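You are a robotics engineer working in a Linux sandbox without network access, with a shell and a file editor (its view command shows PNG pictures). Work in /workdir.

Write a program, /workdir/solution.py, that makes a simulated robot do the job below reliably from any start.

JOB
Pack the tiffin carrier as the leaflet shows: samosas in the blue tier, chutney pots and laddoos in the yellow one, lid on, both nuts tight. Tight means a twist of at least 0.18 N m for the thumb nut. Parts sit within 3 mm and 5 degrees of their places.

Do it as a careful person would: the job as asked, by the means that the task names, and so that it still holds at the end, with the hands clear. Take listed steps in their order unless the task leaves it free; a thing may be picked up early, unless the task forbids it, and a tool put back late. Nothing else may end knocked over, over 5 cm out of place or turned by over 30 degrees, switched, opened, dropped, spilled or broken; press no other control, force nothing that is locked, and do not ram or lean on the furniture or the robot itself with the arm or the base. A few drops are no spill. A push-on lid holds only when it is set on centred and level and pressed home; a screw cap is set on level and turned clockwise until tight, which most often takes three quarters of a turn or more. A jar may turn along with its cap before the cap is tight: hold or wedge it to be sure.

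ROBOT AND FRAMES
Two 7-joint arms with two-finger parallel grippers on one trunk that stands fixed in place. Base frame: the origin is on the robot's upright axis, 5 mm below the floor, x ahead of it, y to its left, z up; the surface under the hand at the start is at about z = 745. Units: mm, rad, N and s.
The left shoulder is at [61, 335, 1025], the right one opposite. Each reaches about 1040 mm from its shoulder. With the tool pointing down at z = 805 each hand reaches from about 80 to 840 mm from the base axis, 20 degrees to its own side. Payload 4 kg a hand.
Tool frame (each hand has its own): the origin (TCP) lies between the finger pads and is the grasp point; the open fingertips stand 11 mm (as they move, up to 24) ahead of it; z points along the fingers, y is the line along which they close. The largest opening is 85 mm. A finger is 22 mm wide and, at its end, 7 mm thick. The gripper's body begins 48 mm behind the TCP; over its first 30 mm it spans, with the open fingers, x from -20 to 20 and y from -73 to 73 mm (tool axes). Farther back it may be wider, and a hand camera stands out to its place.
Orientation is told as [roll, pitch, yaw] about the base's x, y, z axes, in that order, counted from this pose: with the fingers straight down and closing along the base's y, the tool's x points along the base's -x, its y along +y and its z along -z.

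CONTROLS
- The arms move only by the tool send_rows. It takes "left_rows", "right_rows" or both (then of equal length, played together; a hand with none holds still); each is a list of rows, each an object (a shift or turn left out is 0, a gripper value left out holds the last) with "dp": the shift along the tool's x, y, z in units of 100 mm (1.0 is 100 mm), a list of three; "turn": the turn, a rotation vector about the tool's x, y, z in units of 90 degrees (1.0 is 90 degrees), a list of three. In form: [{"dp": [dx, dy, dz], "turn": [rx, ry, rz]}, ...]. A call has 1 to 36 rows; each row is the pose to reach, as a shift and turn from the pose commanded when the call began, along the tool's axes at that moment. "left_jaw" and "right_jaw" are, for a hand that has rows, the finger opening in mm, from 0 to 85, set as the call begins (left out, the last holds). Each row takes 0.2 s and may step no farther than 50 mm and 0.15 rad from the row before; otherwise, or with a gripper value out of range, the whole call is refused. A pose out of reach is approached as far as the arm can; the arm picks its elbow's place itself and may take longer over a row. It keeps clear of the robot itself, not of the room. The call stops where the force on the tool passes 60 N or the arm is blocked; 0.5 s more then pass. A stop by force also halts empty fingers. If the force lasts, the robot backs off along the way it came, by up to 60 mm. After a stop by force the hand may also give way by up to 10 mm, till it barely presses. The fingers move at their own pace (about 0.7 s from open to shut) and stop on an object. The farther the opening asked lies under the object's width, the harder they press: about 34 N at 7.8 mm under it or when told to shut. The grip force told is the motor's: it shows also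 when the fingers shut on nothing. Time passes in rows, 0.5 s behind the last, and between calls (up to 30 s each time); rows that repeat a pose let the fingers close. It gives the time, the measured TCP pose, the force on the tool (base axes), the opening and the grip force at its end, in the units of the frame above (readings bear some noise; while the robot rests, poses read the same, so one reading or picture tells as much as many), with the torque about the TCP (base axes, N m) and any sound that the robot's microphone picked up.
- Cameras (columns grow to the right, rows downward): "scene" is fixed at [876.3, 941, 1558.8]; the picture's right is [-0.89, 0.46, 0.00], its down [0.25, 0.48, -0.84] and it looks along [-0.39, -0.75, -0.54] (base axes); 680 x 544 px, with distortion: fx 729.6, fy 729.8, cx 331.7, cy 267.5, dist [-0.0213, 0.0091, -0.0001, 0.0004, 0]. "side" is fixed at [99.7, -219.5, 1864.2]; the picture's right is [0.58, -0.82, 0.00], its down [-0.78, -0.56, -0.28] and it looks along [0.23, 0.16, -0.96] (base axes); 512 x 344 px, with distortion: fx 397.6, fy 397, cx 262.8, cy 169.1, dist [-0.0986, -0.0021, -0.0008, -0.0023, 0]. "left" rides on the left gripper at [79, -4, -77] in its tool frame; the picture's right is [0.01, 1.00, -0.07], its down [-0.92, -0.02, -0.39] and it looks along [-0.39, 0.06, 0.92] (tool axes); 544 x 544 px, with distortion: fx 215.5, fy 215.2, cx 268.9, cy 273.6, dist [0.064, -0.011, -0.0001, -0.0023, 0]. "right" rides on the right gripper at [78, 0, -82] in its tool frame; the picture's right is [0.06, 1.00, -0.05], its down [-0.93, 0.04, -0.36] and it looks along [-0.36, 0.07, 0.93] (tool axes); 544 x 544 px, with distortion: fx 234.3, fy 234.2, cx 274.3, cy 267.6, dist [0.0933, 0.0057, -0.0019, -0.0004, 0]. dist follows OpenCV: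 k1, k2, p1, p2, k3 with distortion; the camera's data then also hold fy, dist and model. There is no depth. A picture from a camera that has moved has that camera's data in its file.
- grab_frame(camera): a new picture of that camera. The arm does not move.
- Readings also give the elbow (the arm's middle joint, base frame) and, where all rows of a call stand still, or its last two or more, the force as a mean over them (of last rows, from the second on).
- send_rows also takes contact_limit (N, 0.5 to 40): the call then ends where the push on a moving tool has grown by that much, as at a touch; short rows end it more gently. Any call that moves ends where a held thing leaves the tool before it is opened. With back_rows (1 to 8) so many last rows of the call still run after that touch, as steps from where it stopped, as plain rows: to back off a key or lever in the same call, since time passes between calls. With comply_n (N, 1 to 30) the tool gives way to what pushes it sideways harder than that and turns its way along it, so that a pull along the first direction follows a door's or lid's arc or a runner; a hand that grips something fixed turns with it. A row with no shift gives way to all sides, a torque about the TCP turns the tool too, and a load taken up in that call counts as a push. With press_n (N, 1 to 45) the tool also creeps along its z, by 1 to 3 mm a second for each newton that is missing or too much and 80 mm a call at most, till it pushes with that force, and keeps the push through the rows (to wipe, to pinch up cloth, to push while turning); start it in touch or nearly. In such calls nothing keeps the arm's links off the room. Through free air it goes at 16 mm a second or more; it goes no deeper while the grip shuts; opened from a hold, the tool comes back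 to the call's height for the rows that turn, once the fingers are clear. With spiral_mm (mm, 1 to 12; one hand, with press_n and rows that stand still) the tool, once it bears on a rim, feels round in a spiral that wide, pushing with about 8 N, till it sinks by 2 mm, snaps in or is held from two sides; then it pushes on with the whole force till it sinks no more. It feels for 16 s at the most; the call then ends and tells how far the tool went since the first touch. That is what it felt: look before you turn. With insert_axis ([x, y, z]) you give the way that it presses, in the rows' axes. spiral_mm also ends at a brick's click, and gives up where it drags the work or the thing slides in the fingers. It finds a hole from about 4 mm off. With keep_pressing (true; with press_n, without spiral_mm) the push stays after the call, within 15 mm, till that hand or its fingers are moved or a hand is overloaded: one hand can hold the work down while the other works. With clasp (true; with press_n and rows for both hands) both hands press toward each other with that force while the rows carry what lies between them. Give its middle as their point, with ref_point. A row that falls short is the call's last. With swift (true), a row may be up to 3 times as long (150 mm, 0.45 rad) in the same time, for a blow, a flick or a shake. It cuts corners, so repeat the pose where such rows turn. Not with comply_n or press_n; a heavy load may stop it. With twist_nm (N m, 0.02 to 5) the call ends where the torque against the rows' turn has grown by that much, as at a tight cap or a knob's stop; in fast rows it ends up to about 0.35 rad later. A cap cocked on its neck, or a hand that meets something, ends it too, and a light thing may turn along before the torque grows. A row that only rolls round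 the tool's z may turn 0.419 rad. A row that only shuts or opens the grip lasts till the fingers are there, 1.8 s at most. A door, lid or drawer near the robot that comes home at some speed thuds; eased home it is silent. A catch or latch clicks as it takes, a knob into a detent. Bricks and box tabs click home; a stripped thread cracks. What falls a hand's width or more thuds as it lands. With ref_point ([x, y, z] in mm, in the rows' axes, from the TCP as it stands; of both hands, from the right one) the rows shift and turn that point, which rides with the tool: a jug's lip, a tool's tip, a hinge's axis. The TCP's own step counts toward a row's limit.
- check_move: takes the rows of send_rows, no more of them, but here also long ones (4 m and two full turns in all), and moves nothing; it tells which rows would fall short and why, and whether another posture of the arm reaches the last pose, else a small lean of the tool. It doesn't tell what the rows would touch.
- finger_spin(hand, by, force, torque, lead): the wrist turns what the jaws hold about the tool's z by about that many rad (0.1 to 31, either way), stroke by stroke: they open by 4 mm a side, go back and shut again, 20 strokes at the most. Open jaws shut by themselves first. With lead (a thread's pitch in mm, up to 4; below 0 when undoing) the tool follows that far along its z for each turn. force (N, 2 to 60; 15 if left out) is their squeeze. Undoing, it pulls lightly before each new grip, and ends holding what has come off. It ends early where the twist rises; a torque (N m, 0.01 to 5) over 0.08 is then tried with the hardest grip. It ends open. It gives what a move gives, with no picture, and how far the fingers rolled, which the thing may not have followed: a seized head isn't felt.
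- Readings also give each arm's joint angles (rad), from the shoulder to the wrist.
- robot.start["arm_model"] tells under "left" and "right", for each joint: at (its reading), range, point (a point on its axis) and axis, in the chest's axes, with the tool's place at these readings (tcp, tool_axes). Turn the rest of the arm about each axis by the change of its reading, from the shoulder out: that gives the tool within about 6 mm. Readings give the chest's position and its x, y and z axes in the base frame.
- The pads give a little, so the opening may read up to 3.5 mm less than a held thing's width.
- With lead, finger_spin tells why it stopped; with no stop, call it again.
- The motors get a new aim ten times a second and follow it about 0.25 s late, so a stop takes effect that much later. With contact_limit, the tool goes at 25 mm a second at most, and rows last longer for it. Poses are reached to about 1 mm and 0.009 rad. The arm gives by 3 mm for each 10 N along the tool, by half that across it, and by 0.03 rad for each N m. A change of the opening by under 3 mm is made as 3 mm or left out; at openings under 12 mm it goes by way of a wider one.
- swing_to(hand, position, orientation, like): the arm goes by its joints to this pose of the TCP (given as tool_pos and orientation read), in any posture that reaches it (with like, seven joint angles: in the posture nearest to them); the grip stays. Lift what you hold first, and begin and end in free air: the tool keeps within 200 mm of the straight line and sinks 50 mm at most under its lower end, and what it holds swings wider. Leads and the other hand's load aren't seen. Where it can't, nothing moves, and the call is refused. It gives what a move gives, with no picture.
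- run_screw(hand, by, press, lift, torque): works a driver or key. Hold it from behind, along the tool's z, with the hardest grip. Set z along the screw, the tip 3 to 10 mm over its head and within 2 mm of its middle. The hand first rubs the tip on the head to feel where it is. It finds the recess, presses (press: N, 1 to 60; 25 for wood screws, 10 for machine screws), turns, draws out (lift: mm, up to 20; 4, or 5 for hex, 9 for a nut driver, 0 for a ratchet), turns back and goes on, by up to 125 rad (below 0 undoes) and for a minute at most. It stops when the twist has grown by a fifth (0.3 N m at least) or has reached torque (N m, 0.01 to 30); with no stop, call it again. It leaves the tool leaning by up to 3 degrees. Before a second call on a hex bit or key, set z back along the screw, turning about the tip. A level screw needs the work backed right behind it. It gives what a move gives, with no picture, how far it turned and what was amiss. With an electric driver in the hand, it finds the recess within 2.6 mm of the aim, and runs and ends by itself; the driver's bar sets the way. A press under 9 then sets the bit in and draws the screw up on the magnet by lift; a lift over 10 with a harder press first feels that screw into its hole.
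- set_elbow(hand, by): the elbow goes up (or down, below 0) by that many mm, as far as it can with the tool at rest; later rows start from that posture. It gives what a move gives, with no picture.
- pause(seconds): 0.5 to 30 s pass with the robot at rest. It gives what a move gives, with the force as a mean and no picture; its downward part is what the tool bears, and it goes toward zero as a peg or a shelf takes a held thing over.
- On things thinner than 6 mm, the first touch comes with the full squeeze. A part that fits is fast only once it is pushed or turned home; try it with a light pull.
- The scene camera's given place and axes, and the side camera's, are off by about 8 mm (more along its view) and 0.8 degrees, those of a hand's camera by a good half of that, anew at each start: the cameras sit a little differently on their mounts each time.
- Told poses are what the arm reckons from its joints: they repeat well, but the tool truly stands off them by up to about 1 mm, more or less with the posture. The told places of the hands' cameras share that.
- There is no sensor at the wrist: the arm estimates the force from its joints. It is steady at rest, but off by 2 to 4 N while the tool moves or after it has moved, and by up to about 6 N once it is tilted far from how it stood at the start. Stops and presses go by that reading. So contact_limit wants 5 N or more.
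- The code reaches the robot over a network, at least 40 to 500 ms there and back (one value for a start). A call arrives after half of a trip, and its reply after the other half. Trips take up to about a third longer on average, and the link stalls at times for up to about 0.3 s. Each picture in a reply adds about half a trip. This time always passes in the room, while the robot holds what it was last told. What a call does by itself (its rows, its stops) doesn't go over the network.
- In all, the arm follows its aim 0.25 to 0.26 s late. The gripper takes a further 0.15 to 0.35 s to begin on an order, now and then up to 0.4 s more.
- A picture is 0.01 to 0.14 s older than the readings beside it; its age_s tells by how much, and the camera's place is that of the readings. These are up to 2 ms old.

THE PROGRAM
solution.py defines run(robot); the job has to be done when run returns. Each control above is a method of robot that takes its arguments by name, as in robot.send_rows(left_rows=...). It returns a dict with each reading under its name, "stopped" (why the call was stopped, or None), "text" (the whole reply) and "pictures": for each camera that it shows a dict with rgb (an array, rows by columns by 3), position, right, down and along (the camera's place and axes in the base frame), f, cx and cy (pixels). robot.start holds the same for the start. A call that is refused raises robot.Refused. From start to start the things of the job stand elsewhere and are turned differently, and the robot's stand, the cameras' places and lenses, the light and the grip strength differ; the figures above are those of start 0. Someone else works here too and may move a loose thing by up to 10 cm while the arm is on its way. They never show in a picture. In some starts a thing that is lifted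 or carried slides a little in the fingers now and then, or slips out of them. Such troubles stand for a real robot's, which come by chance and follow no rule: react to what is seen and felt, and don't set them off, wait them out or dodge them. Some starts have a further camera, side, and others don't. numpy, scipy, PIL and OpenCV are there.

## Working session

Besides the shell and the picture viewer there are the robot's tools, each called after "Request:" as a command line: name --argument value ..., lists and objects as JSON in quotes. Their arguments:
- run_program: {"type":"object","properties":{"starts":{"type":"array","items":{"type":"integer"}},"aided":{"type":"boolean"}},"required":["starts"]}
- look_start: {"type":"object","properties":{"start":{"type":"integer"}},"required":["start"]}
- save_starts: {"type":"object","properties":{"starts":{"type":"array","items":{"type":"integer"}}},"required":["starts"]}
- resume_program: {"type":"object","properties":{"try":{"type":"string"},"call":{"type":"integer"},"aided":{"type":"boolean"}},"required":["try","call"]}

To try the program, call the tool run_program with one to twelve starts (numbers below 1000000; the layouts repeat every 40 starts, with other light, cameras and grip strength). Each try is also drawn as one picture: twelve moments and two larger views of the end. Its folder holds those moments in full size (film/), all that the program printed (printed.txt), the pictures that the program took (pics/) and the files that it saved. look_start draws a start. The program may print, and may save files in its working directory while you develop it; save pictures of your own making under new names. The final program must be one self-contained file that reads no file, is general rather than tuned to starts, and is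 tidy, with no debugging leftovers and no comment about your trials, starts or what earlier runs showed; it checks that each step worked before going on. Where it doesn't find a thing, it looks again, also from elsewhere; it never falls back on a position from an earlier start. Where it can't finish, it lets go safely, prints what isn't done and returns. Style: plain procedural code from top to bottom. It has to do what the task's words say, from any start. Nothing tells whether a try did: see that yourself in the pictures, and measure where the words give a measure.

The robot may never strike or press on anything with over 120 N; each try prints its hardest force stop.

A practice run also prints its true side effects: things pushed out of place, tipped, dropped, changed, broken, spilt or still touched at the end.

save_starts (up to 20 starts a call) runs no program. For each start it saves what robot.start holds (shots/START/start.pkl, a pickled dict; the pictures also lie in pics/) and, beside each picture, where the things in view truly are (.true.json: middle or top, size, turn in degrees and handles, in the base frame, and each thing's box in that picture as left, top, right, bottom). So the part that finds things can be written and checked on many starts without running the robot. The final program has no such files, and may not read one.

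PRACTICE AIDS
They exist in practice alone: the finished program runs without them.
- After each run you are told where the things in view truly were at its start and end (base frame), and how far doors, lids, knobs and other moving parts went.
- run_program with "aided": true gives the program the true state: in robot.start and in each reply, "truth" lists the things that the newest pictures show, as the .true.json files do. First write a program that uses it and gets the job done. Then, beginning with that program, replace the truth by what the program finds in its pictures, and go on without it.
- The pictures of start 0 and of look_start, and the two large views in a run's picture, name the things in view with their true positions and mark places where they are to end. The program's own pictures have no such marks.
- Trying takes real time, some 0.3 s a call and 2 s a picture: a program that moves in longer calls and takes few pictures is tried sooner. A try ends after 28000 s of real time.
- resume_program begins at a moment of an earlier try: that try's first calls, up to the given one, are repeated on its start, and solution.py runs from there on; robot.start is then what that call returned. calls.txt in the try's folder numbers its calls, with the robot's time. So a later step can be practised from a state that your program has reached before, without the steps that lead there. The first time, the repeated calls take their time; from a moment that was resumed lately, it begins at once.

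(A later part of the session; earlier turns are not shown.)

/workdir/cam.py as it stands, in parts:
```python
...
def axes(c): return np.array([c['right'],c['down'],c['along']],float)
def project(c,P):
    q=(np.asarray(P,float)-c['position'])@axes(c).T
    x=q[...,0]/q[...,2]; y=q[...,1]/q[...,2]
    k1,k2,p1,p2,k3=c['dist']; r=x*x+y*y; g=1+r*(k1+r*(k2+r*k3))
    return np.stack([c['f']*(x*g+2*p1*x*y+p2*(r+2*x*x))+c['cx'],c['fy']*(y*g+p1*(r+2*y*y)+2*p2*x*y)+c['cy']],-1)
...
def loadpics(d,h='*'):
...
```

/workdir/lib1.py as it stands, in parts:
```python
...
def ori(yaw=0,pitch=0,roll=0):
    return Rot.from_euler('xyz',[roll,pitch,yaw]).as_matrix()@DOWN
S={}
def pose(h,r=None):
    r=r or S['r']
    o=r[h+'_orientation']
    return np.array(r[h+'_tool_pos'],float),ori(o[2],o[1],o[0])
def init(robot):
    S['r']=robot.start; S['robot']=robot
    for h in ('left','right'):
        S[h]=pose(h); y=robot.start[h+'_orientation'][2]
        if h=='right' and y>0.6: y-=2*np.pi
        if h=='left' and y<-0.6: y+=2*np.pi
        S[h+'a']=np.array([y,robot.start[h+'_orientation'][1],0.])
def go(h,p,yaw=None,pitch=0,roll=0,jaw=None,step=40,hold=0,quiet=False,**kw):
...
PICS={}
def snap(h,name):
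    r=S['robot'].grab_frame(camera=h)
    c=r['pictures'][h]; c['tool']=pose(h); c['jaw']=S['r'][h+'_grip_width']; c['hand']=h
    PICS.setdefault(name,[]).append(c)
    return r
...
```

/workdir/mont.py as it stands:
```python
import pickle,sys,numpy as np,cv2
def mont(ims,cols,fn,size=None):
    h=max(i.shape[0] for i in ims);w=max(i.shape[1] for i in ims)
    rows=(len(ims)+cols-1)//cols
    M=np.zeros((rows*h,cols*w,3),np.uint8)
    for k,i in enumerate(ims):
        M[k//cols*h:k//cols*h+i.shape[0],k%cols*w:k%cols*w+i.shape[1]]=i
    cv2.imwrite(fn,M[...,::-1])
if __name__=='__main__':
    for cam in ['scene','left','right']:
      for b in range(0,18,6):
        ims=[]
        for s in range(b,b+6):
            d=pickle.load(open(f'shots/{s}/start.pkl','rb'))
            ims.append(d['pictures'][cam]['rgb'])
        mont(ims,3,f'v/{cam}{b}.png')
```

Request:
run_program --starts '[0]' --aided true

```text
start 0: the program ran to its end; ended at 22 s after 9 calls; force stops 0; side effects: none; picture: runs/006_start0/film.png
truly, at the start (base frame, mm): tiffin frame middle [513.0, -122.0, 806.0], turned -82.0 degrees; blue tier middle [537.0, -426.0, 772.0], turned -41.0 degrees; yellow tier middle [366.0, -422.0, 772.0], turned 84.0 degrees; samosa middle [333.0, 4.0, 763.0], turned -77.0 degrees; samosa middle [344.0, -71.0, 763.0], turned -90.0 degrees; samosa middle [323.0, 114.0, 763.0], turned -137.0 degrees; samosa middle [339.0, -248.0, 763.0], turned -57.0 degrees; chutney pot middle [416.0, 216.0, 768.0], turned 120.0 degrees; laddoo middle [334.0, 292.0, 760.0], turned -80.0 degrees; chutney pot middle [316.0, 178.0, 768.0], turned -73.0 degrees; laddoo middle [611.0, -20.0, 768.0], turned 145.0 degrees; tiffin lid middle [548.0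, 97.0, 772.0], turned -47.0 degrees; thumb nut middle [411.0, -9.0, 760.0], turned 142.0 degrees; thumb nut middle [371.0, -181.0, 760.0], turned -52.0 degrees; grey pastry board middle [461.0, -151.0, 749.0], turned -89.0 degrees; tiffin carrier leaflet middle [795.0, -168.0, 889.0], turned -90.0 degrees
truly, at the end (base frame, mm): tiffin frame middle [516.0, -191.0, 806.0], turned -84.0 degrees; blue tier middle [537.0, -426.0, 772.0], turned -41.0 degrees; yellow tier middle [366.0, -422.0, 772.0], turned 84.0 degrees; samosa middle [333.0, 4.0, 763.0], turned -77.0 degrees; samosa middle [344.0, -71.0, 763.0], turned -90.0 degrees; samosa middle [323.0, 114.0, 763.0], turned -137.0 degrees; samosa middle [339.0, -248.0, 763.0], turned -57.0 degrees; chutney pot middle [416.0, 216.0, 768.0], turned 120.0 degrees; laddoo middle [334.0, 292.0, 760.0], turned -80.0 degrees; chutney pot middle [316.0, 178.0, 768.0], turned -73.0 degrees; laddoo middle [611.0, -20.0, 768.0], turned 145.0 degrees; tiffin lid middle [548.0, 97.0, 772.0], turned -47.0 degrees; thumb nut middle [411.0, -9.0, 760.0], turned 142.0 degrees; thumb nut middle [371.0, -181.0, 760.0], turned -52.0 degrees; grey pastry board middle [461.0, -151.0, 749.0], turned -89.0 degrees; tiffin carrier leaflet middle [795.0, -168.0, 889.0], turned -90.0 degrees
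l [ 400.  400. 1040.] [1.57 0.   0.  ] err [-0.6  0.9  0. ] [-0.002 -0.003  0.004] F [-0.8, -1.4, -0.4] w 85.2 0.0  j7 1.773 [103.0, 346.8, 1443.1]
r [ 525.  -207.2  930. ] [-1.43  0.    0.  ] err [ 0.1 -0.2  0. ] [-0.003  0.007  0.001] F [1.2, -0.7, 1.7] w 29.7 0.1  j7 1.122 [293.9, -369.8, 1371.9]
r [ 525.  -207.2  835. ] [-1.43  0.    0.  ] err [-0.3  0.1 -0.2] [-0.003  0.005  0.005] F [1.2, 1.1, 0.7] w 29.7 0.0  j7 1.047 [337.1, -362.9, 1340.1]
r [ 525.  -207.2  835. ] [-1.43  0.    0.  ] err [-0.4  0.2  0. ] [-0.002  0.003 -0.004] F [1.3, 1.5, 0.6] w 5.7 32.6  j7 1.04 [335.8, -362.9, 1340.0]
r [ 525.  -207.2  845. ] [-1.43  0.    0.  ] err [ 0.1 -0.   0.1] [-0.001  0.005 -0.004] F [1.1, 0.9, 0.3] w 5.7 33.1  j7 1.051 [332.1, -364.9, 1344.0]
[-0.09, -0.02, 0.07]
r [ 525.  -277.2  845. ] [-1.43  0.    0.  ] err [-0.2 -0.   0.5] [-0.003  0.005 -0.005] F [2.7, 0.5, -2.7] w 5.7 32.6  j7 1.183 [315.9, -405.0, 1350.2]
r [ 525.  -277.2  835. ] [-1.43  0.    0.  ] err [-0.1 -0.   0.3] [-0.002  0.003 -0.004] F [1.7, -1.1, -1.5] w 5.7 32.7  j7 1.176 [321.0, -404.1, 1346.3]
r [ 525.  -277.2  835. ] [-1.43  0.    0.  ] err [-0.1 -0.1  0.3] [-0.002  0.003 -0.004] F [1.8, -1.5, 0.6] w 30.0 0.0  j7 1.176 [321.0, -404.1, 1346.3]
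r [ 525.  -277.2  930. ] [-1.43  0.    0.  ] err [-0.4  0.3  0.7] [-0.002 -0.002 -0.002] F [1.5, 0.7, -0.1] w 30.0 0.0  j7 1.25 [274.0, -407.1, 1378.9]
```

View /workdir/v/a.png

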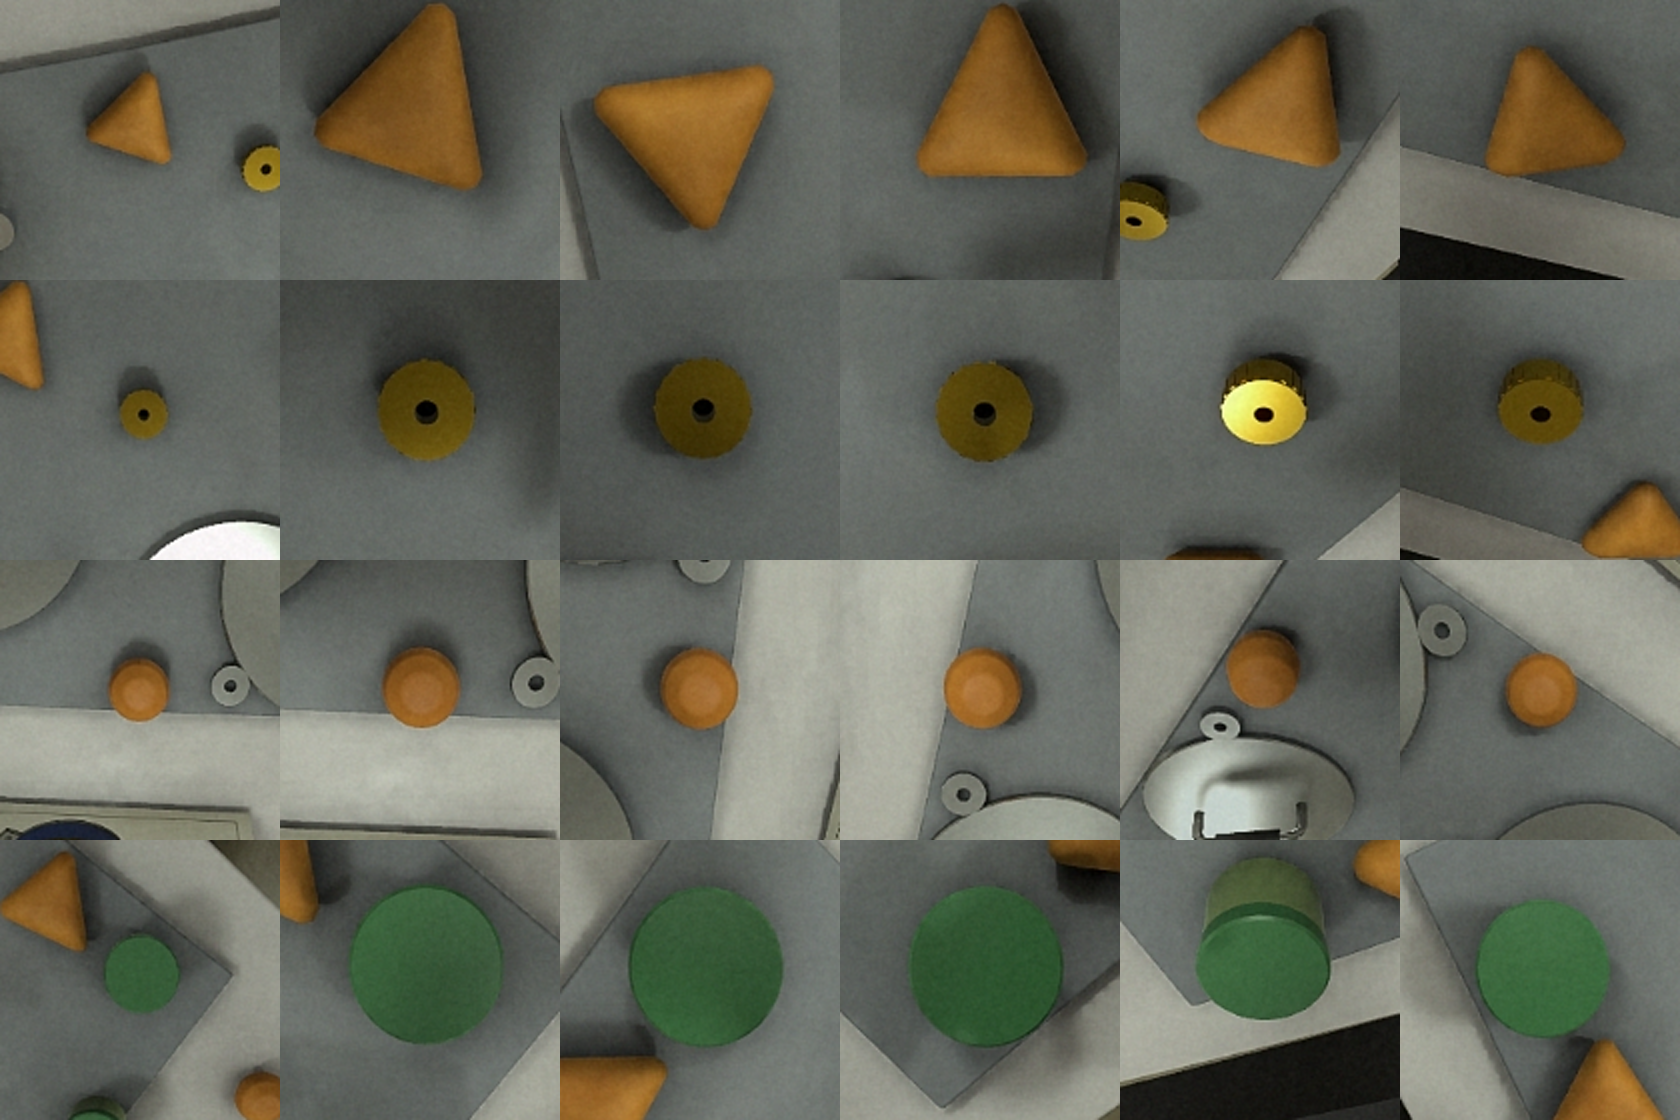

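View /workdir/v/b.png

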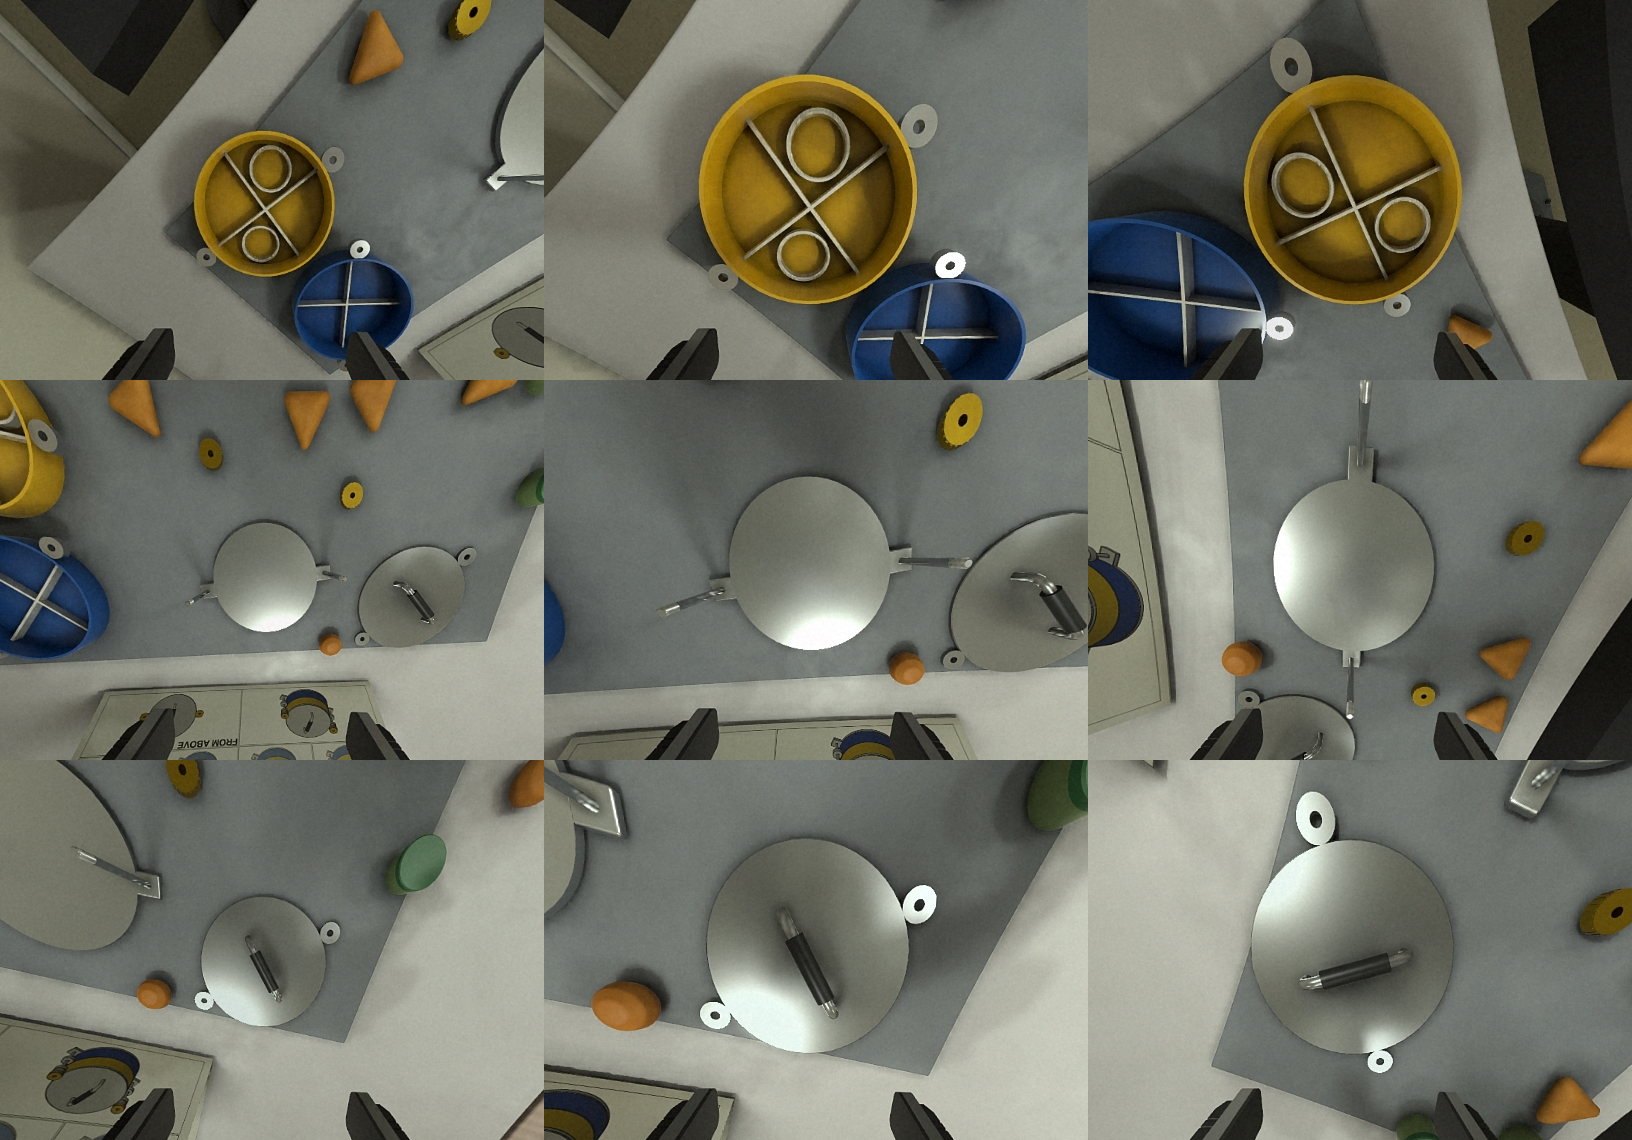

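```bash
cd /workdir; cat > fit0.py <<'E'
from cam import *
from scipy.optimize import least_squares
from scipy.spatial.transform import Rotation as Rot
def corrected(c,d):
    A=axes(c); o=dict(c); B=Rot.from_rotvec(np.array(d[:3])/1000).as_matrix().T@A
    o['right'],o['down'],o['along']=B; o['position']=c['position']+np.array(d[3:6])@A
    if len(d)>6: o['f']=c['f']+d[6]; o['fy']=c['fy']+d[6]; o['cx']=c['cx']+d[7]; o['cy']=c['cy']+d[8]
    return o
def circle(x,y,z,r,n=48):
    a=np.arange(n)*2*np.pi/n
    return np.c_[x+r*np.cos(a),y+r*np.sin(a),np.full(n,z)],np.c_[-np.sin(a),np.cos(a),0*a]
def cat(*l): return np.vstack([a for a,b in l]),np.vstack([b for a,b in l])
def find(c,P,T,reach):
    if 'sm' not in c: c['sm']=cv2.GaussianBlur(c['rgb'].astype(np.float32),(0,0),0.7)
    uv=project(c,P); t=project(c,P+0.05*T)-uv; t/=np.linalg.norm(t,axis=1)[:,None]; n=np.c_[-t[:,1],t[:,0]]
    s=np.arange(-reach-.75,reach+.76,.25)
    g=(uv[:,None]+s[None,:,None]*n[:,None]).astype(np.float32)
    pr=cv2.remap(c['sm'],g[...,0],g[...,1],cv2.INTER_CUBIC)
    G=np.linalg.norm(pr[:,4:]-pr[:,:-4],axis=2); s=s[2:-2]
    k=np.argmax(G[:,1:-1],1)+1; i=np.arange(len(k)); a,b,d=G[i,k-1],G[i,k],G[i,k+1]
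    ok=(b>=a)&(b>=d)&(b>5)&(uv[:,1]<325)&(uv.min(1)>5)&(uv.max(1)<538)
    off=s[k]+.25*.5*(a-d)/np.minimum(a-2*b+d,-1e-6)*ok
    return uv+off[:,None]*n,n*ok[:,None]
def fit(groups,x0,reaches,cal=None):
    # groups: list of (cam, model(x,c)); x[:nc] calibration
    x=np.array(x0,float)
    cc=(lambda c,x:corrected(c,x[:cal])) if cal else (lambda c,x:c)
    for c,m in groups: 
        if 'sm' not in c: c['sm']=cv2.GaussianBlur(c['rgb'].astype(np.float32),(0,0),0.7)
    for reach in reaches:
        E=[find(cc(c,x),*m(x,cc(c,x)),reach) for c,m in groups]
        def res(x,split=False):
            R=[((project(cc(c,x),m(x,cc(c,x))[0])-e)*n).sum(1)[n.any(1)] for (c,m),(e,n) in zip(groups,E)]
            return R if split else np.concatenate(R+[(x-x0)*1e-2])
        f=least_squares(res,x,loss='cauchy',f_scale=max(.3,reach/5),max_nfev=15); x=f.x
    return x,res(x,True)
E
cat > t1.py <<'E'
from fit0 import *
np.set_printoptions(precision=2,suppress=True,linewidth=170)
C=loadpics('005_start0','right')[2:]
V=lambda k:C[8*k:8*k+8]
for nc in (6,9):
  G=[(c,lambda x,c:circle(*x[nc:nc+4],96)) for c in V(0)[:5]]+[(c,lambda x,c:circle(*x[nc+4:nc+8],96)) for c in V(1)[:5]]
  x,R=fit(G,[0]*nc+[366,-422,792,75.5,537,-426,792,75.5],[12,6,3,1.5],nc)
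  print(x,np.array([r.std() for r in R]))
  G+=[(c,lambda x,c:circle(*x[nc+8:nc+12],48)) for c in V(3)]
  x,R=fit(G,list(x)+[371,-181,767,3],[5,4,3,1.5],nc)
  print(x,np.array([r.std() for r in R]))
  if nc==6: np.save('cal0.npy',x[:6])
E
time python3 t1.py
```

```text
[  -7.4    -7.18   -5.62   -3.18   -3.44    6.78  365.57 -421.36  781.81   75.46  535.8  -427.25  781.87   73.95] [0.12 0.12 0.15 0.19 0.16 0.61 0.73 0.77 0.66 0.69]
[  -4.66   -4.24  -21.72   -2.36    1.2    -3.97  365.55 -421.38  793.36   75.47  535.87 -427.25  793.75   73.83  370.98 -180.48  766.84    3.05] [0.13 0.12 0.14 0.21 0.17 0.65 0.72 0.73 0.64 0.7  0.18 0.18 0.24 0.12 0.16 0.09 0.17 0.4 ]
[  -5.94   -4.15  -45.17   -2.21   -2.01    3.37    0.17   -0.94    0.22  365.56 -421.38  785.5    75.4   535.7  -427.17  785.65   73.85] [0.12 0.15 0.13 0.17 0.12 0.64 0.68 0.75 0.7  0.65]
[  -4.39  -12.35    2.33   -2.59   -0.61    4.32   16.24    0.11    3.93  365.59 -421.39  785.65   70.44  535.91 -427.19  786.08   68.88  371.   -180.53  766.7     2.67] [0.1  0.13 0.14 0.23 0.16 0.68 0.67 0.73 0.65 0.7  0.09 0.18 0.31 0.12 0.15 0.1  0.14 0.34]
real	0m4.518s
user	0m7.868s
sys	0m0.179s
```

```bash
cd /workdir; cat > fit1.py <<'E'
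from cam import *
from scipy.optimize import least_squares
from scipy.spatial.transform import Rotation as Rot
from fit0 import corrected
np.set_printoptions(precision=2,suppress=True,linewidth=170)
WARM=np.array([.7,.3,-1]);GREEN=np.array([-.5,1,-.5])*2;BLUE=np.array([-1,0,1.]);DARK=-np.ones(3)/3
def lathe(profile,x=0,y=0,n=48):
    a=np.arange(n)*2*np.pi/n
    return np.vstack([np.c_[x+r*np.cos(a),y+r*np.sin(a),np.full(n,z)] for r,z in profile])
def prep(c):
    if 'sm' not in c:
        im=c['rgb'].astype(np.float32); px=im[:320:4,::4].reshape(-1,3)+1
        g=np.median(px/px.mean(1,keepdims=True),0)
        c['sm']=cv2.GaussianBlur(im/g.astype(np.float32),(0,0),0.7)
    return c
def outline(c,P,gap=3):
    uv=project(c,P); i=cv2.convexHull(uv.astype(np.float32),returnPoints=False)[:,0]; j=np.roll(i,-1)
    d=uv[j]-uv[i]; l=np.linalg.norm(d,axis=1); e=np.cumsum(l); n=int(np.clip(e[-1]/gap,16,100))
    t=(np.arange(n)+.5)*e[-1]/n; k=np.searchsorted(e,t); w=1-(e[k]-t)/l[k]
    return i[k],j[k],w[:,None],np.c_[d[k,1],-d[k,0]]/l[k,None]
def find(c,uv,n,reach,col):
    s=np.arange(-reach-.75,reach+.76,.25)
    g=(uv[:,None]+s[None,:,None]*n[:,None]).astype(np.float32)
    pr=cv2.remap(c['sm'],g[...,0],g[...,1],cv2.INTER_CUBIC)
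    D=pr[:,:-4]-pr[:,4:]
    G=np.linalg.norm(D,axis=2)/1.7 if col is None else D@col; s=s[2:-2]
    k=np.argmax(G[:,1:-1],1)+1; i=np.arange(len(k)); a,b,d=G[i,k-1],G[i,k],G[i,k+1]
    ok=(b>=a)&(b>=d)&(b>3)&(uv[:,1]<325)&(uv.min(1)>5)&(uv.max(1)<538)
    off=s[k]+.25*.5*(a-d)/np.minimum(a-2*b+d,-1e-6)*ok
    return uv+off[:,None]*n,ok
def fit(groups,x0,reaches,cal=None):
    x=np.array(x0,float)
    cc=(lambda c,x:corrected(c,x[:cal])) if cal else (lambda c,x:c)
    for c,m,col in groups: prep(c)
    for reach in reaches:
        E=[]
        for c,m,col in groups:
            c2=cc(c,x);P=m(x); i,j,w,n=outline(c2,P); e,ok=find(c2,project(c2,P[i]*(1-w)+P[j]*w),n,reach,col)
            E.append((i[ok],j[ok],w[ok],n[ok],e[ok]))
        def res(x,split=False):
            R=[];M={};CC={}
            for (c,m,col),(i,j,w,n,e) in zip(groups,E):
                if m not in M: M[m]=m(x)
                if id(c) not in CC: CC[id(c)]=cc(c,x)
                P=M[m]; R.append(((project(CC[id(c)],P[i]*(1-w)+P[j]*w)-e)*n).sum(1))
            return R if split else np.concatenate(R+[(x-x0)*3e-2])
        f=least_squares(res,x,loss='cauchy',f_scale=max(.3,reach/5),max_nfev=8); x=f.x
    return x,res(x,True)
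def sees(c,p,dmax=300):
    q=(np.array(p)-c['position'])@axes(c).T
    if q[2]<50 or np.linalg.norm(q)>dmax or max(abs(q[:2]/q[2]))>1.2: return False
    u,v=project(c,p); return 30<u<510 and 30<v<310
def rz(a): return Rot.from_euler('z',a,degrees=True).as_matrix()
E
cat > t2.py <<'E'
from fit1 import *
C=loadpics('005_start0','right')[2:]+loadpics('003_start0','right')[14:19]
for nc in (6,9):
  ms=[(lambda x:lathe([(x[nc+3],0),(x[nc+3],-39.5)],n=96)+x[nc:nc+3],WARM,[366,-422,792]),
      (lambda x:lathe([(x[nc+7],0),(x[nc+7],-39.5)],n=96)+x[nc+4:nc+7],BLUE,[537,-426,792]),
      (lambda x:lathe([(x[nc+11],0)])+x[nc+8:nc+11],DARK,[371,-181,767]),
      (lambda x:lathe([(x[nc+12],0),(x[nc+12],-x[nc+13])])+x[nc+8:nc+11],WARM,[371,-181,767]),
      (lambda x:lathe([(x[nc+11],0)])+x[nc+14:nc+17],DARK,[411,-9,767]),
      (lambda x:lathe([(x[nc+12],0),(x[nc+12],-x[nc+13])])+x[nc+14:nc+17],WARM,[411,-9,767]),
      ]
  G=[(c,m,col) for m,col,p in ms for c in C if sees(c,p)]
  x,R=fit(G,[-5,-5,0,-2,1,-3]+[0]*(nc-6)+[366,-422,792,75.5,537,-426,792,75.5,371,-181,767,3,13,14,411,-9,767],[6,3,1.5],nc)
  print(x)
  for m,col,p in ms: r=np.concatenate([r for r,g in zip(R,G) if g[1] is m]); print(len(r),r.std())
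  if nc==6: np.save('cal0.npy',x[:6])
E
time python3 t2.py
```

```text
[  -4.32   -9.7    -1.39   -2.28    1.2    -3.14  365.56 -421.36  793.02   75.3   536.76 -425.89  792.98   75.32  370.99 -180.5   766.73    3.06   12.78    9.37  410.98
   -9.01  766.8 ]
884 0.36292850552686856
1086 0.43161770397267574
309 0.27283369787915585
889 0.4263698872906392
96 0.15600572787157618
195 0.4104544742831776
[  -3.92   -9.96   -1.53   -2.27    1.24   -3.38    0.48   -0.08   -0.05  365.57 -421.37  792.98   75.3   536.77 -425.89  792.94   75.32  371.   -180.49  766.74    3.06
   12.79    9.35  410.96   -9.04  766.74]
883 0.3602398374264606
1090 0.43585124384437857
309 0.28123150654243206
890 0.43487012815261455
96 0.14206853759572563
195 0.40146772302569256
real	0m4.270s
user	0m6.873s
sys	0m0.156s
```

```bash
cd /workdir; cat > t3.py <<'E'
from fit1 import *
from mont import mont
cal=np.load('cal0.npy')
C=[prep(corrected(c,cal)) for c in loadpics('005_start0','right')[2:]+loadpics('003_start0','right')[14:]+loadpics('002_start0','right')[1:]]
def run(name,ms,x0,dmax=230,re=[4,3,2,1.5,1.5]):
    G=[(c,m,col) for m,col in ms for c in C if sees(c,m(np.array(x0,float)).mean(0),dmax)]
    x,R=fit(G,x0,re); r=np.concatenate(R); print(name,x,len(G),round(r.std(),2),round(np.median(abs(r)),2)); return x,G
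def draw(x,G,idx,r=50,z=4):
    o=[]
    for k in idx:
        c,m,col=G[k%len(G)];P=m(x);u=project(c,P.mean(0)).astype(int)
        M=np.float32([[z,0,(r-u[0])*z],[0,z,(r-u[1])*z]]);im=cv2.warpAffine(c['rgb'],M,(2*r*z,2*r*z),flags=cv2.INTER_CUBIC)
        im=np.clip(im*1.4,0,255).astype(np.uint8)
        i,j,w,n=outline(c,P)
        for p in project(c,P[i]*(1-w)+P[j]*w): cv2.circle(im,tuple(np.round((p+r-u)*z).astype(int)),1,(255,0,255),-1)
        o.append(im)
    return o
def tri(R,r,z,R2=None): return np.vstack([lathe([(r,z)],q*np.cos(a),q*np.sin(a),24) for a,q in zip(np.radians([90,210,330]),[R2 or R,R,R])])
ims=[]
def sam(x): return np.vstack([tri(x[3],x[4],x[5],x[12]),tri(x[3],x[4],x[6],x[12]),tri(x[7],x[8],0),tri(x[9],x[10],20.7)])@rz(x[2]).T+[x[0],x[1],752.6]
for c0,y in [((339,-248),-57),((323,114),-137),((344,-71),-90)]:
  p=np.array(c0)-5.7*rz(y)[:2,1]
  x,G=run('samosa',[(sam,WARM)],[*p,y,22.5,5,5,12,21,4,15,4,0,22.5],re=[10,6,4,3,2,1.5,1.5])
  if y==-57: ims+=draw(x,G,[3,4,5,6,7])
def pot(x): return lathe([(x[2],0),(x[3],x[4]),(x[3],x[5]),(x[6],31.4)])+[x[0],x[1],752.6]
x,G=run('pot',[(pot,GREEN)],[316,178,18,20.8,26,30,20]);ims+=draw(x,G,[-1,-2,-3,-4,-5])
def lad(x): return lathe([(x[2],0),(x[3],3),(x[4],8),(x[5],13),(x[6],18),(x[7],23),(x[8],27.5),(x[9],30.8)])+[x[0],x[1],752.6]
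x,G=run('lad',[(lad,WARM)],[611,-20,9,13,16.5,18,18,16,13,8],260);ims+=draw(x,G,[-1,-2,-3,-4,-5])
mont(ims,5,'v/a.png')
def ear(sg,k,th=0): return lambda x:lathe([(x[k],x[3])]+([(x[k],x[7])] if th else []),sg*x[4])@rz(x[2]).T+[x[0],x[1],752.6]
for nm,x0 in [('yellow',[365.6,-421.4,84,34,86,3.7,12,26]),('blue',[536.8,-425.9,-41,34,86,3.7,12,26]),('lid',[548,97,-47,10,86,3.7,12,6])]:
    x,G=run(nm,[(ear(1,5),DARK),(ear(-1,5),DARK)],x0,260,[8,5,3,2,1.5])
    x,G=run(nm,[(ear(1,5),DARK),(ear(-1,5),DARK),(ear(1,6,1),None),(ear(-1,6,1),None)],x,260,[2,1.5,1.5])
run('liddisc',[(lambda x:lathe([(x[2],x[3])],n=96)+[x[0],x[1],752.6],-DARK)],[548,97,75.5,10],280)
run('framedisc',[(lambda x:lathe([(x[2],x[3])],n=96)+[x[0],x[1],752.6],-DARK)],[513,-122,75.5,5],300)
run('handle',[(lambda x:(lathe([(x[3],-x[4]),(x[3],x[4])])[:,[0,2,1]]+[0,0,x[5]])@rz(x[2]).T+[x[0],x[1],752.6],DARK)],[548,97,-47,5.5,22,33.5],280)
for k in (0,1):
  run('div',[(lambda x:np.array([[a*x[3],b*x[4],x[5]] for a in(-1,1) for b in (-1,1)])@rz(x[2]).T+[x[0],x[1],752.6],-DARK)],[536.8,-425.9,-41+90*k,71,1.3,16],200)
run('ring',[(lambda x:lathe([(x[2],x[3])],x[0],x[1])@rz(84).T+[365.56,-421.36,752.6],np.array([0,0,1])),(lambda x:lathe([(x[4],x[3])],x[0],x[1])@rz(84).T+[365.56,-421.36,752.6],np.array([0,0,-1]))],[30,30,24,9,21],210,[2,1.5,1.5])
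E
time python3 t3.py
```

```text
samosa [ 334.29 -251.08  -57.02   22.57    4.97    8.65   12.61   17.98   -0.26   17.73    1.67    0.     22.59] 15 0.45 0.29
samosa [ 318.72  118.09 -137.01   22.53    5.07    8.89   12.21   16.75    3.11   17.19    1.78    0.     22.41] 14 0.43 0.27
samosa [338.32 -70.82 -90.48  22.13   5.73   9.73  11.9   22.14  -0.76  21.52  -0.18   0.    21.84] 3 0.48 0.2
pot [315.66 178.08  19.42  20.8   31.69  30.03  20.  ] 14 0.52 0.27
lad [610.71 -20.29   9.76  14.12  16.41  17.6   16.7   15.25  11.15   5.09] 15 0.36 0.22
yellow [ 365.57 -421.42   84.05   37.87   85.97    3.67   12.     26.  ] 19 0.24 0.15
yellow [ 365.58 -421.43   84.06   37.9    85.97    3.67   11.31   28.25] 37 0.43 0.19
blue [ 536.81 -425.93  -41.35   37.71   86.01    3.66   12.     26.  ] 26 0.28 0.18
blue [ 536.79 -425.89  -41.35   37.83   86.02    3.63   11.31   28.09] 50 0.44 0.21
lid [547.46  97.28 -47.28   5.63  85.98   3.61  12.     6.  ] 23 0.23 0.16
lid [547.51  97.25 -47.28   5.59  85.93   3.62  11.35   5.55] 45 0.34 0.19
liddisc [547.48  97.3   74.6    5.7 ] 14 0.4 0.24
framedisc [ 512.48 -121.32   75.56    7.55] 15 0.3 0.18
handle [547.47  97.28 -47.34   6.35  22.65  32.32] 14 0.3 0.18
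div [ 535.8  -424.97  -41.36   71.55    1.41   16.54] 6 0.33 0.21
div [ 536.05 -426.67   48.6    71.59    1.41   16.68] 6 0.25 0.18
ring [30.65 30.66 23.76 12.97 20.42] 8 0.38 0.16
real	0m5.400s
user	0m6.494s
sys	0m0.356s
```

View /workdir/v/a.png

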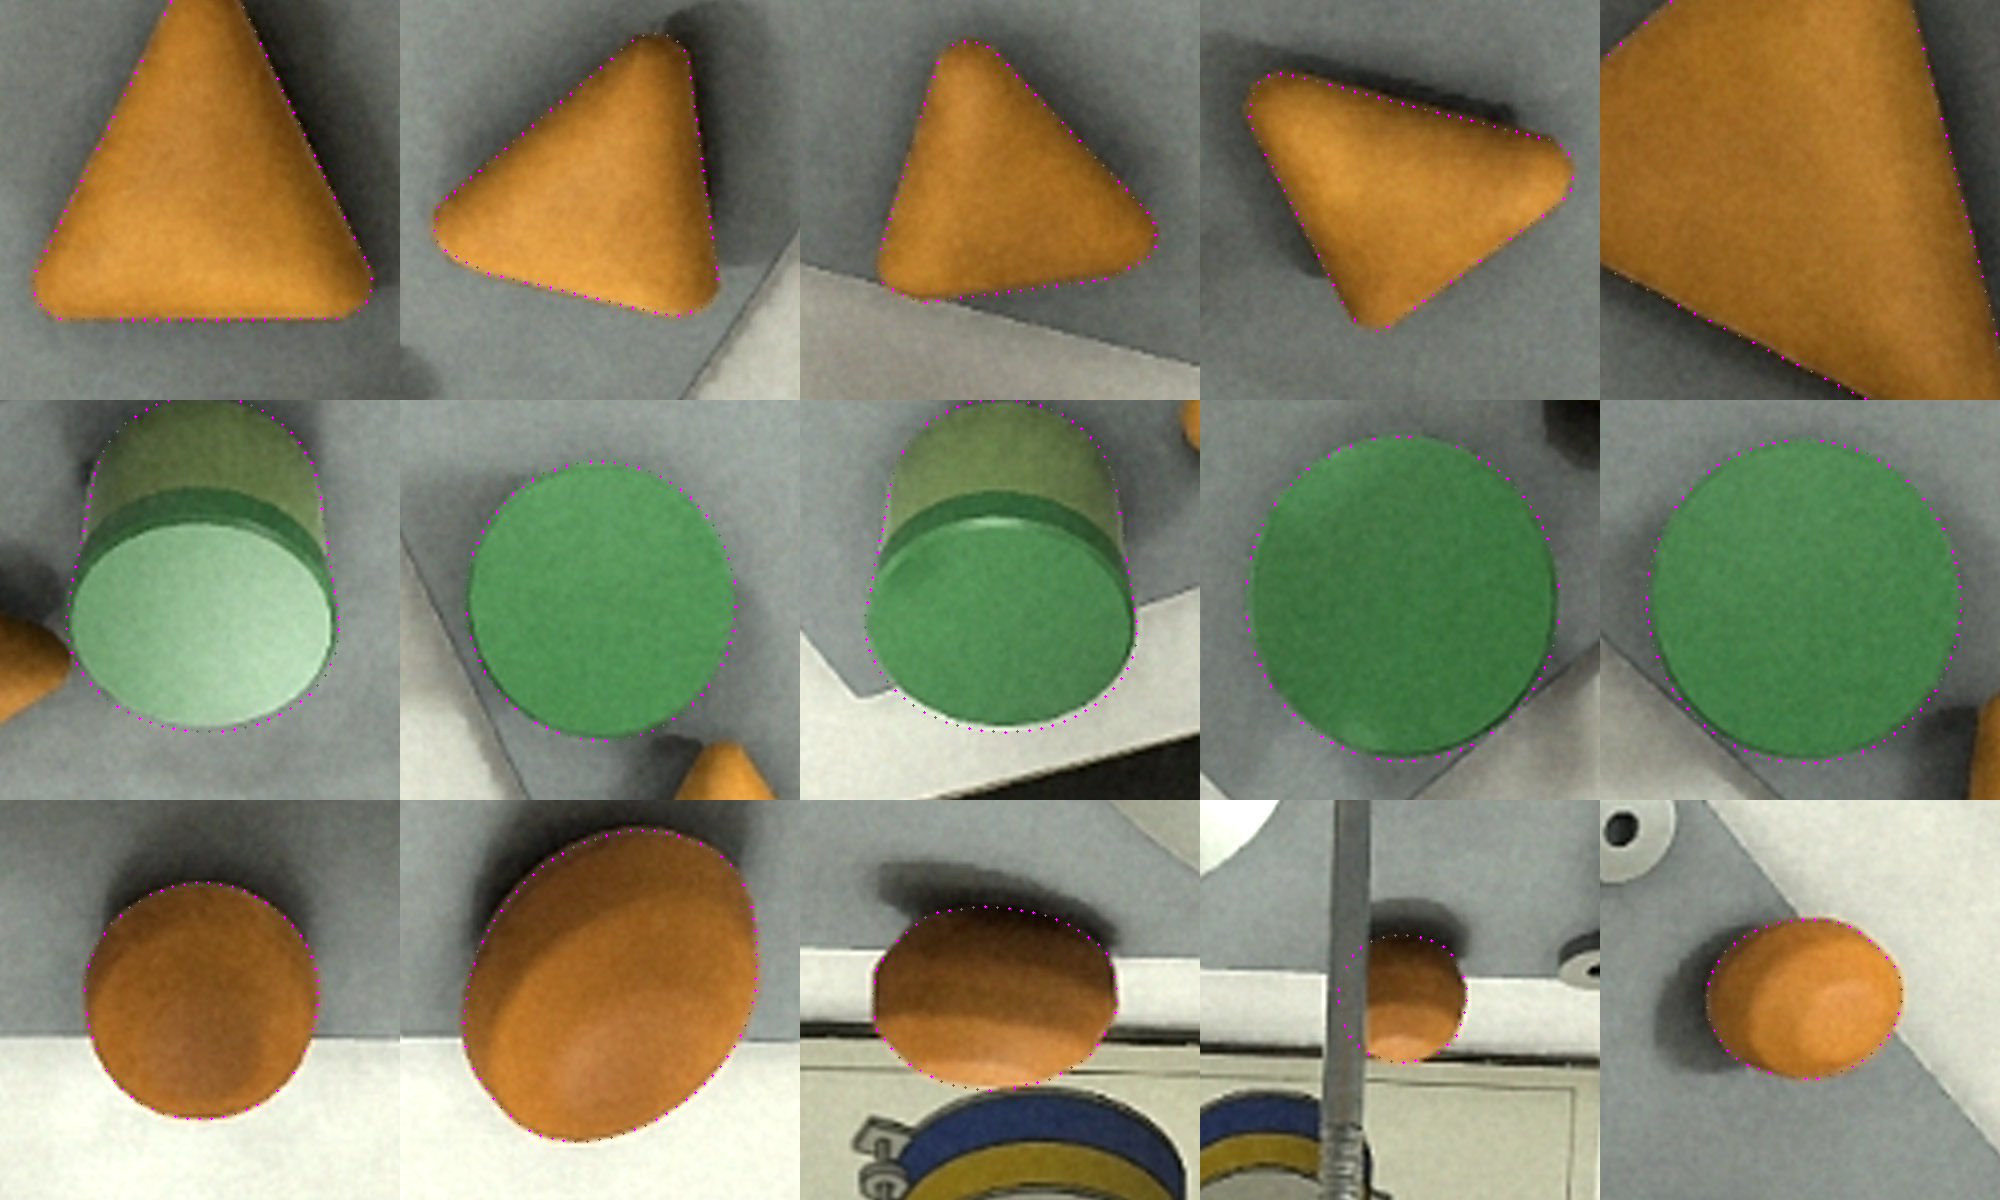

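```bash
cd /workdir; sed -n '1,8p' t3.py > t4.py; cat >> t4.py <<'E'
E
sed -i '$d' t4.py; cat >> t4.py <<'E'
def rod(sg): return lambda x:lathe([(x[4],8),(x[4],x[5])],sg*x[3])@rz(x[2]).T+[x[0],x[1],752.6]
run('rods',[(rod(1),None),(rod(-1),None)],[512.5,-121.3,-82,86,2.95,105.6],230,[3,2,1.5,1.5])
def tab(x): return np.array([[a*x[3],b*x[4],z] for a in(-1,1) for b in (-1,1) for z in (x[5],)])@rz(x[2]).T+[x[0],x[1],752.6]
run('tab',[(tab,-DARK)],[512.5,-121.3,-82,96.5,10,7],280,[3,2,1.5,1.5])
E
python3 t4.py
```

```text
rods [ 512.48 -121.56  -82.25   85.85    2.72  104.77] 17 0.56 0.28
tab [ 512.34 -121.01  -82.26   95.61    9.84    5.91] 15 0.51 0.31
```

```bash
cd /workdir; cat > ex.py <<'E'
FR=np.array([512.5,-121.45]);FA=np.radians(-82.25);Z=752.6
def u(a): return np.array([np.cos(a),np.sin(a)])
def fine(h,p,yaw):
    p=np.array(p,float);q=p.copy();a=yaw
    for i in range(8):
        go(h,q,a,hold=1,quiet=True)
        p1,R1=pose(h); e=p-p1; ea=Rot.from_matrix(ori(yaw)@R1.T).as_rotvec()[2]
        if np.hypot(*e[:2])+abs(ea)*86<.5: break
        go(h,p+np.random.randn(3)*[3,3,0]+[0,0,3],yaw+np.random.choice([-.03,.03]),quiet=True)
    print('fine',i,e,ea)
def tier(h,c,a,zb,off=(0,0)):
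    g=np.array(c)+16*u(a+np.pi/2)
    y=a+np.pi/2; y=-0.3-((-0.3-y)%(2*np.pi))
    go(h,[*g,930],y,jaw=20,quiet=True)
    go(h,[*g,Z+24+25],quiet=True)
    go(h,[*g,Z+24+1],step=1,contact_limit=5)
    z=S[h][0][2]+1.5
    go(h,[*g,z],jaw=20)
    go(h,[*g,z],jaw=0,hold=5)
    p,R=pose(h); loc=R.T@(np.array([*c,Z])-p); loc[1]=0
    go(h,[*g,930],hold=3); print(S['r'][h+'_torque']); snap(h,'held')
    y=FA+np.pi/2-np.pi
    t=np.array([*FR,Z+105.6-28.2])-ori(y)@loc+[*off,0]
    go(h,[*t[:2],930],y,quiet=True); snap(h,'held')
    fine(h,t+[0,0,3],y); snap(h,'held')
    r=go(h,t-[0,0,15],step=1,contact_limit=6); snap(h,'held')
    if r['stopped']:
        print(r['text'][-400:])
        r=go(h,S[h][0],hold=3,press_n=6,spiral_mm=3); print(r['text'][-300:])
    r=go(h,[*S[h][0][:2],zb-3+loc[2]],step=3,contact_limit=10); snap(h,'held')
    print('seat',pose(h)[0][2]-loc[2]-Z)
    go(h,S[h][0],jaw=14,hold=4)
    go(h,[*S[h][0][:2],930],quiet=True);snap(h,'held')
def mv(h,p,y,z,w,q,y2,z2,wo,**kw):
    go(h,[*p,930],y,jaw=w+16,quiet=True)
    go(h,[*p,z],step=20,quiet=True)
    go(h,[*p,z],jaw=w,hold=5)
    go(h,[*p,930],quiet=True); snap(h,'item')
    go(h,[*q,930],y2,quiet=True)
    fine(h,[*q,z2+18],y2); snap(h,'item')
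    go(h,[*q,z2],step=1,contact_limit=5)
    if wo:
        go(h,S[h][0],jaw=wo,hold=5)
        go(h,[*q,900],quiet=True); snap(h,'item')
E
cat lib1.py ex.py > solution.py; cat >> solution.py <<'E'
def run(robot):
  try:
    init(robot)
    go('left',[400,400,1040],1.57,quiet=True)
    h='right'
    tier(h,(536.8,-425.9),np.radians(-41.35+180),Z+7)
    a=np.radians(-57+90-120); p=np.array([334.3,-251.1])+5.6*u(a)
    b=FA+np.pi/4; b2=b-2*np.pi/3; q=FR+42*u(b)+5.6*u(b2)
    mv(h,p,a-np.pi/2,Z+21.7+6.5,42,q,b2-np.pi/2,Z+21.7+7+16.6+1,50)
    tier(h,(365.57,-421.4),np.radians(84.05),Z+46,(1.2,0))
    b=FA+np.pi/4
    mv(h,(315.7,178.1),-1,Z+22+18,38,FR+43.3*u(b),b,Z+22+18+48,47)
    mv(h,(547.5,97.3),np.radians(-47.3-90),Z+24+20,0,FR,FA-np.pi/2,Z+24+20+85,30)
    mv(h,(371,-180.5),-2,Z+23.6+3,20,FR+86*u(FA),-2,Z+23.6+3+98,0)
  finally:
    pickle.dump(PICS,open('pics.pkl','wb'))
E
```

```text
(no output)
```

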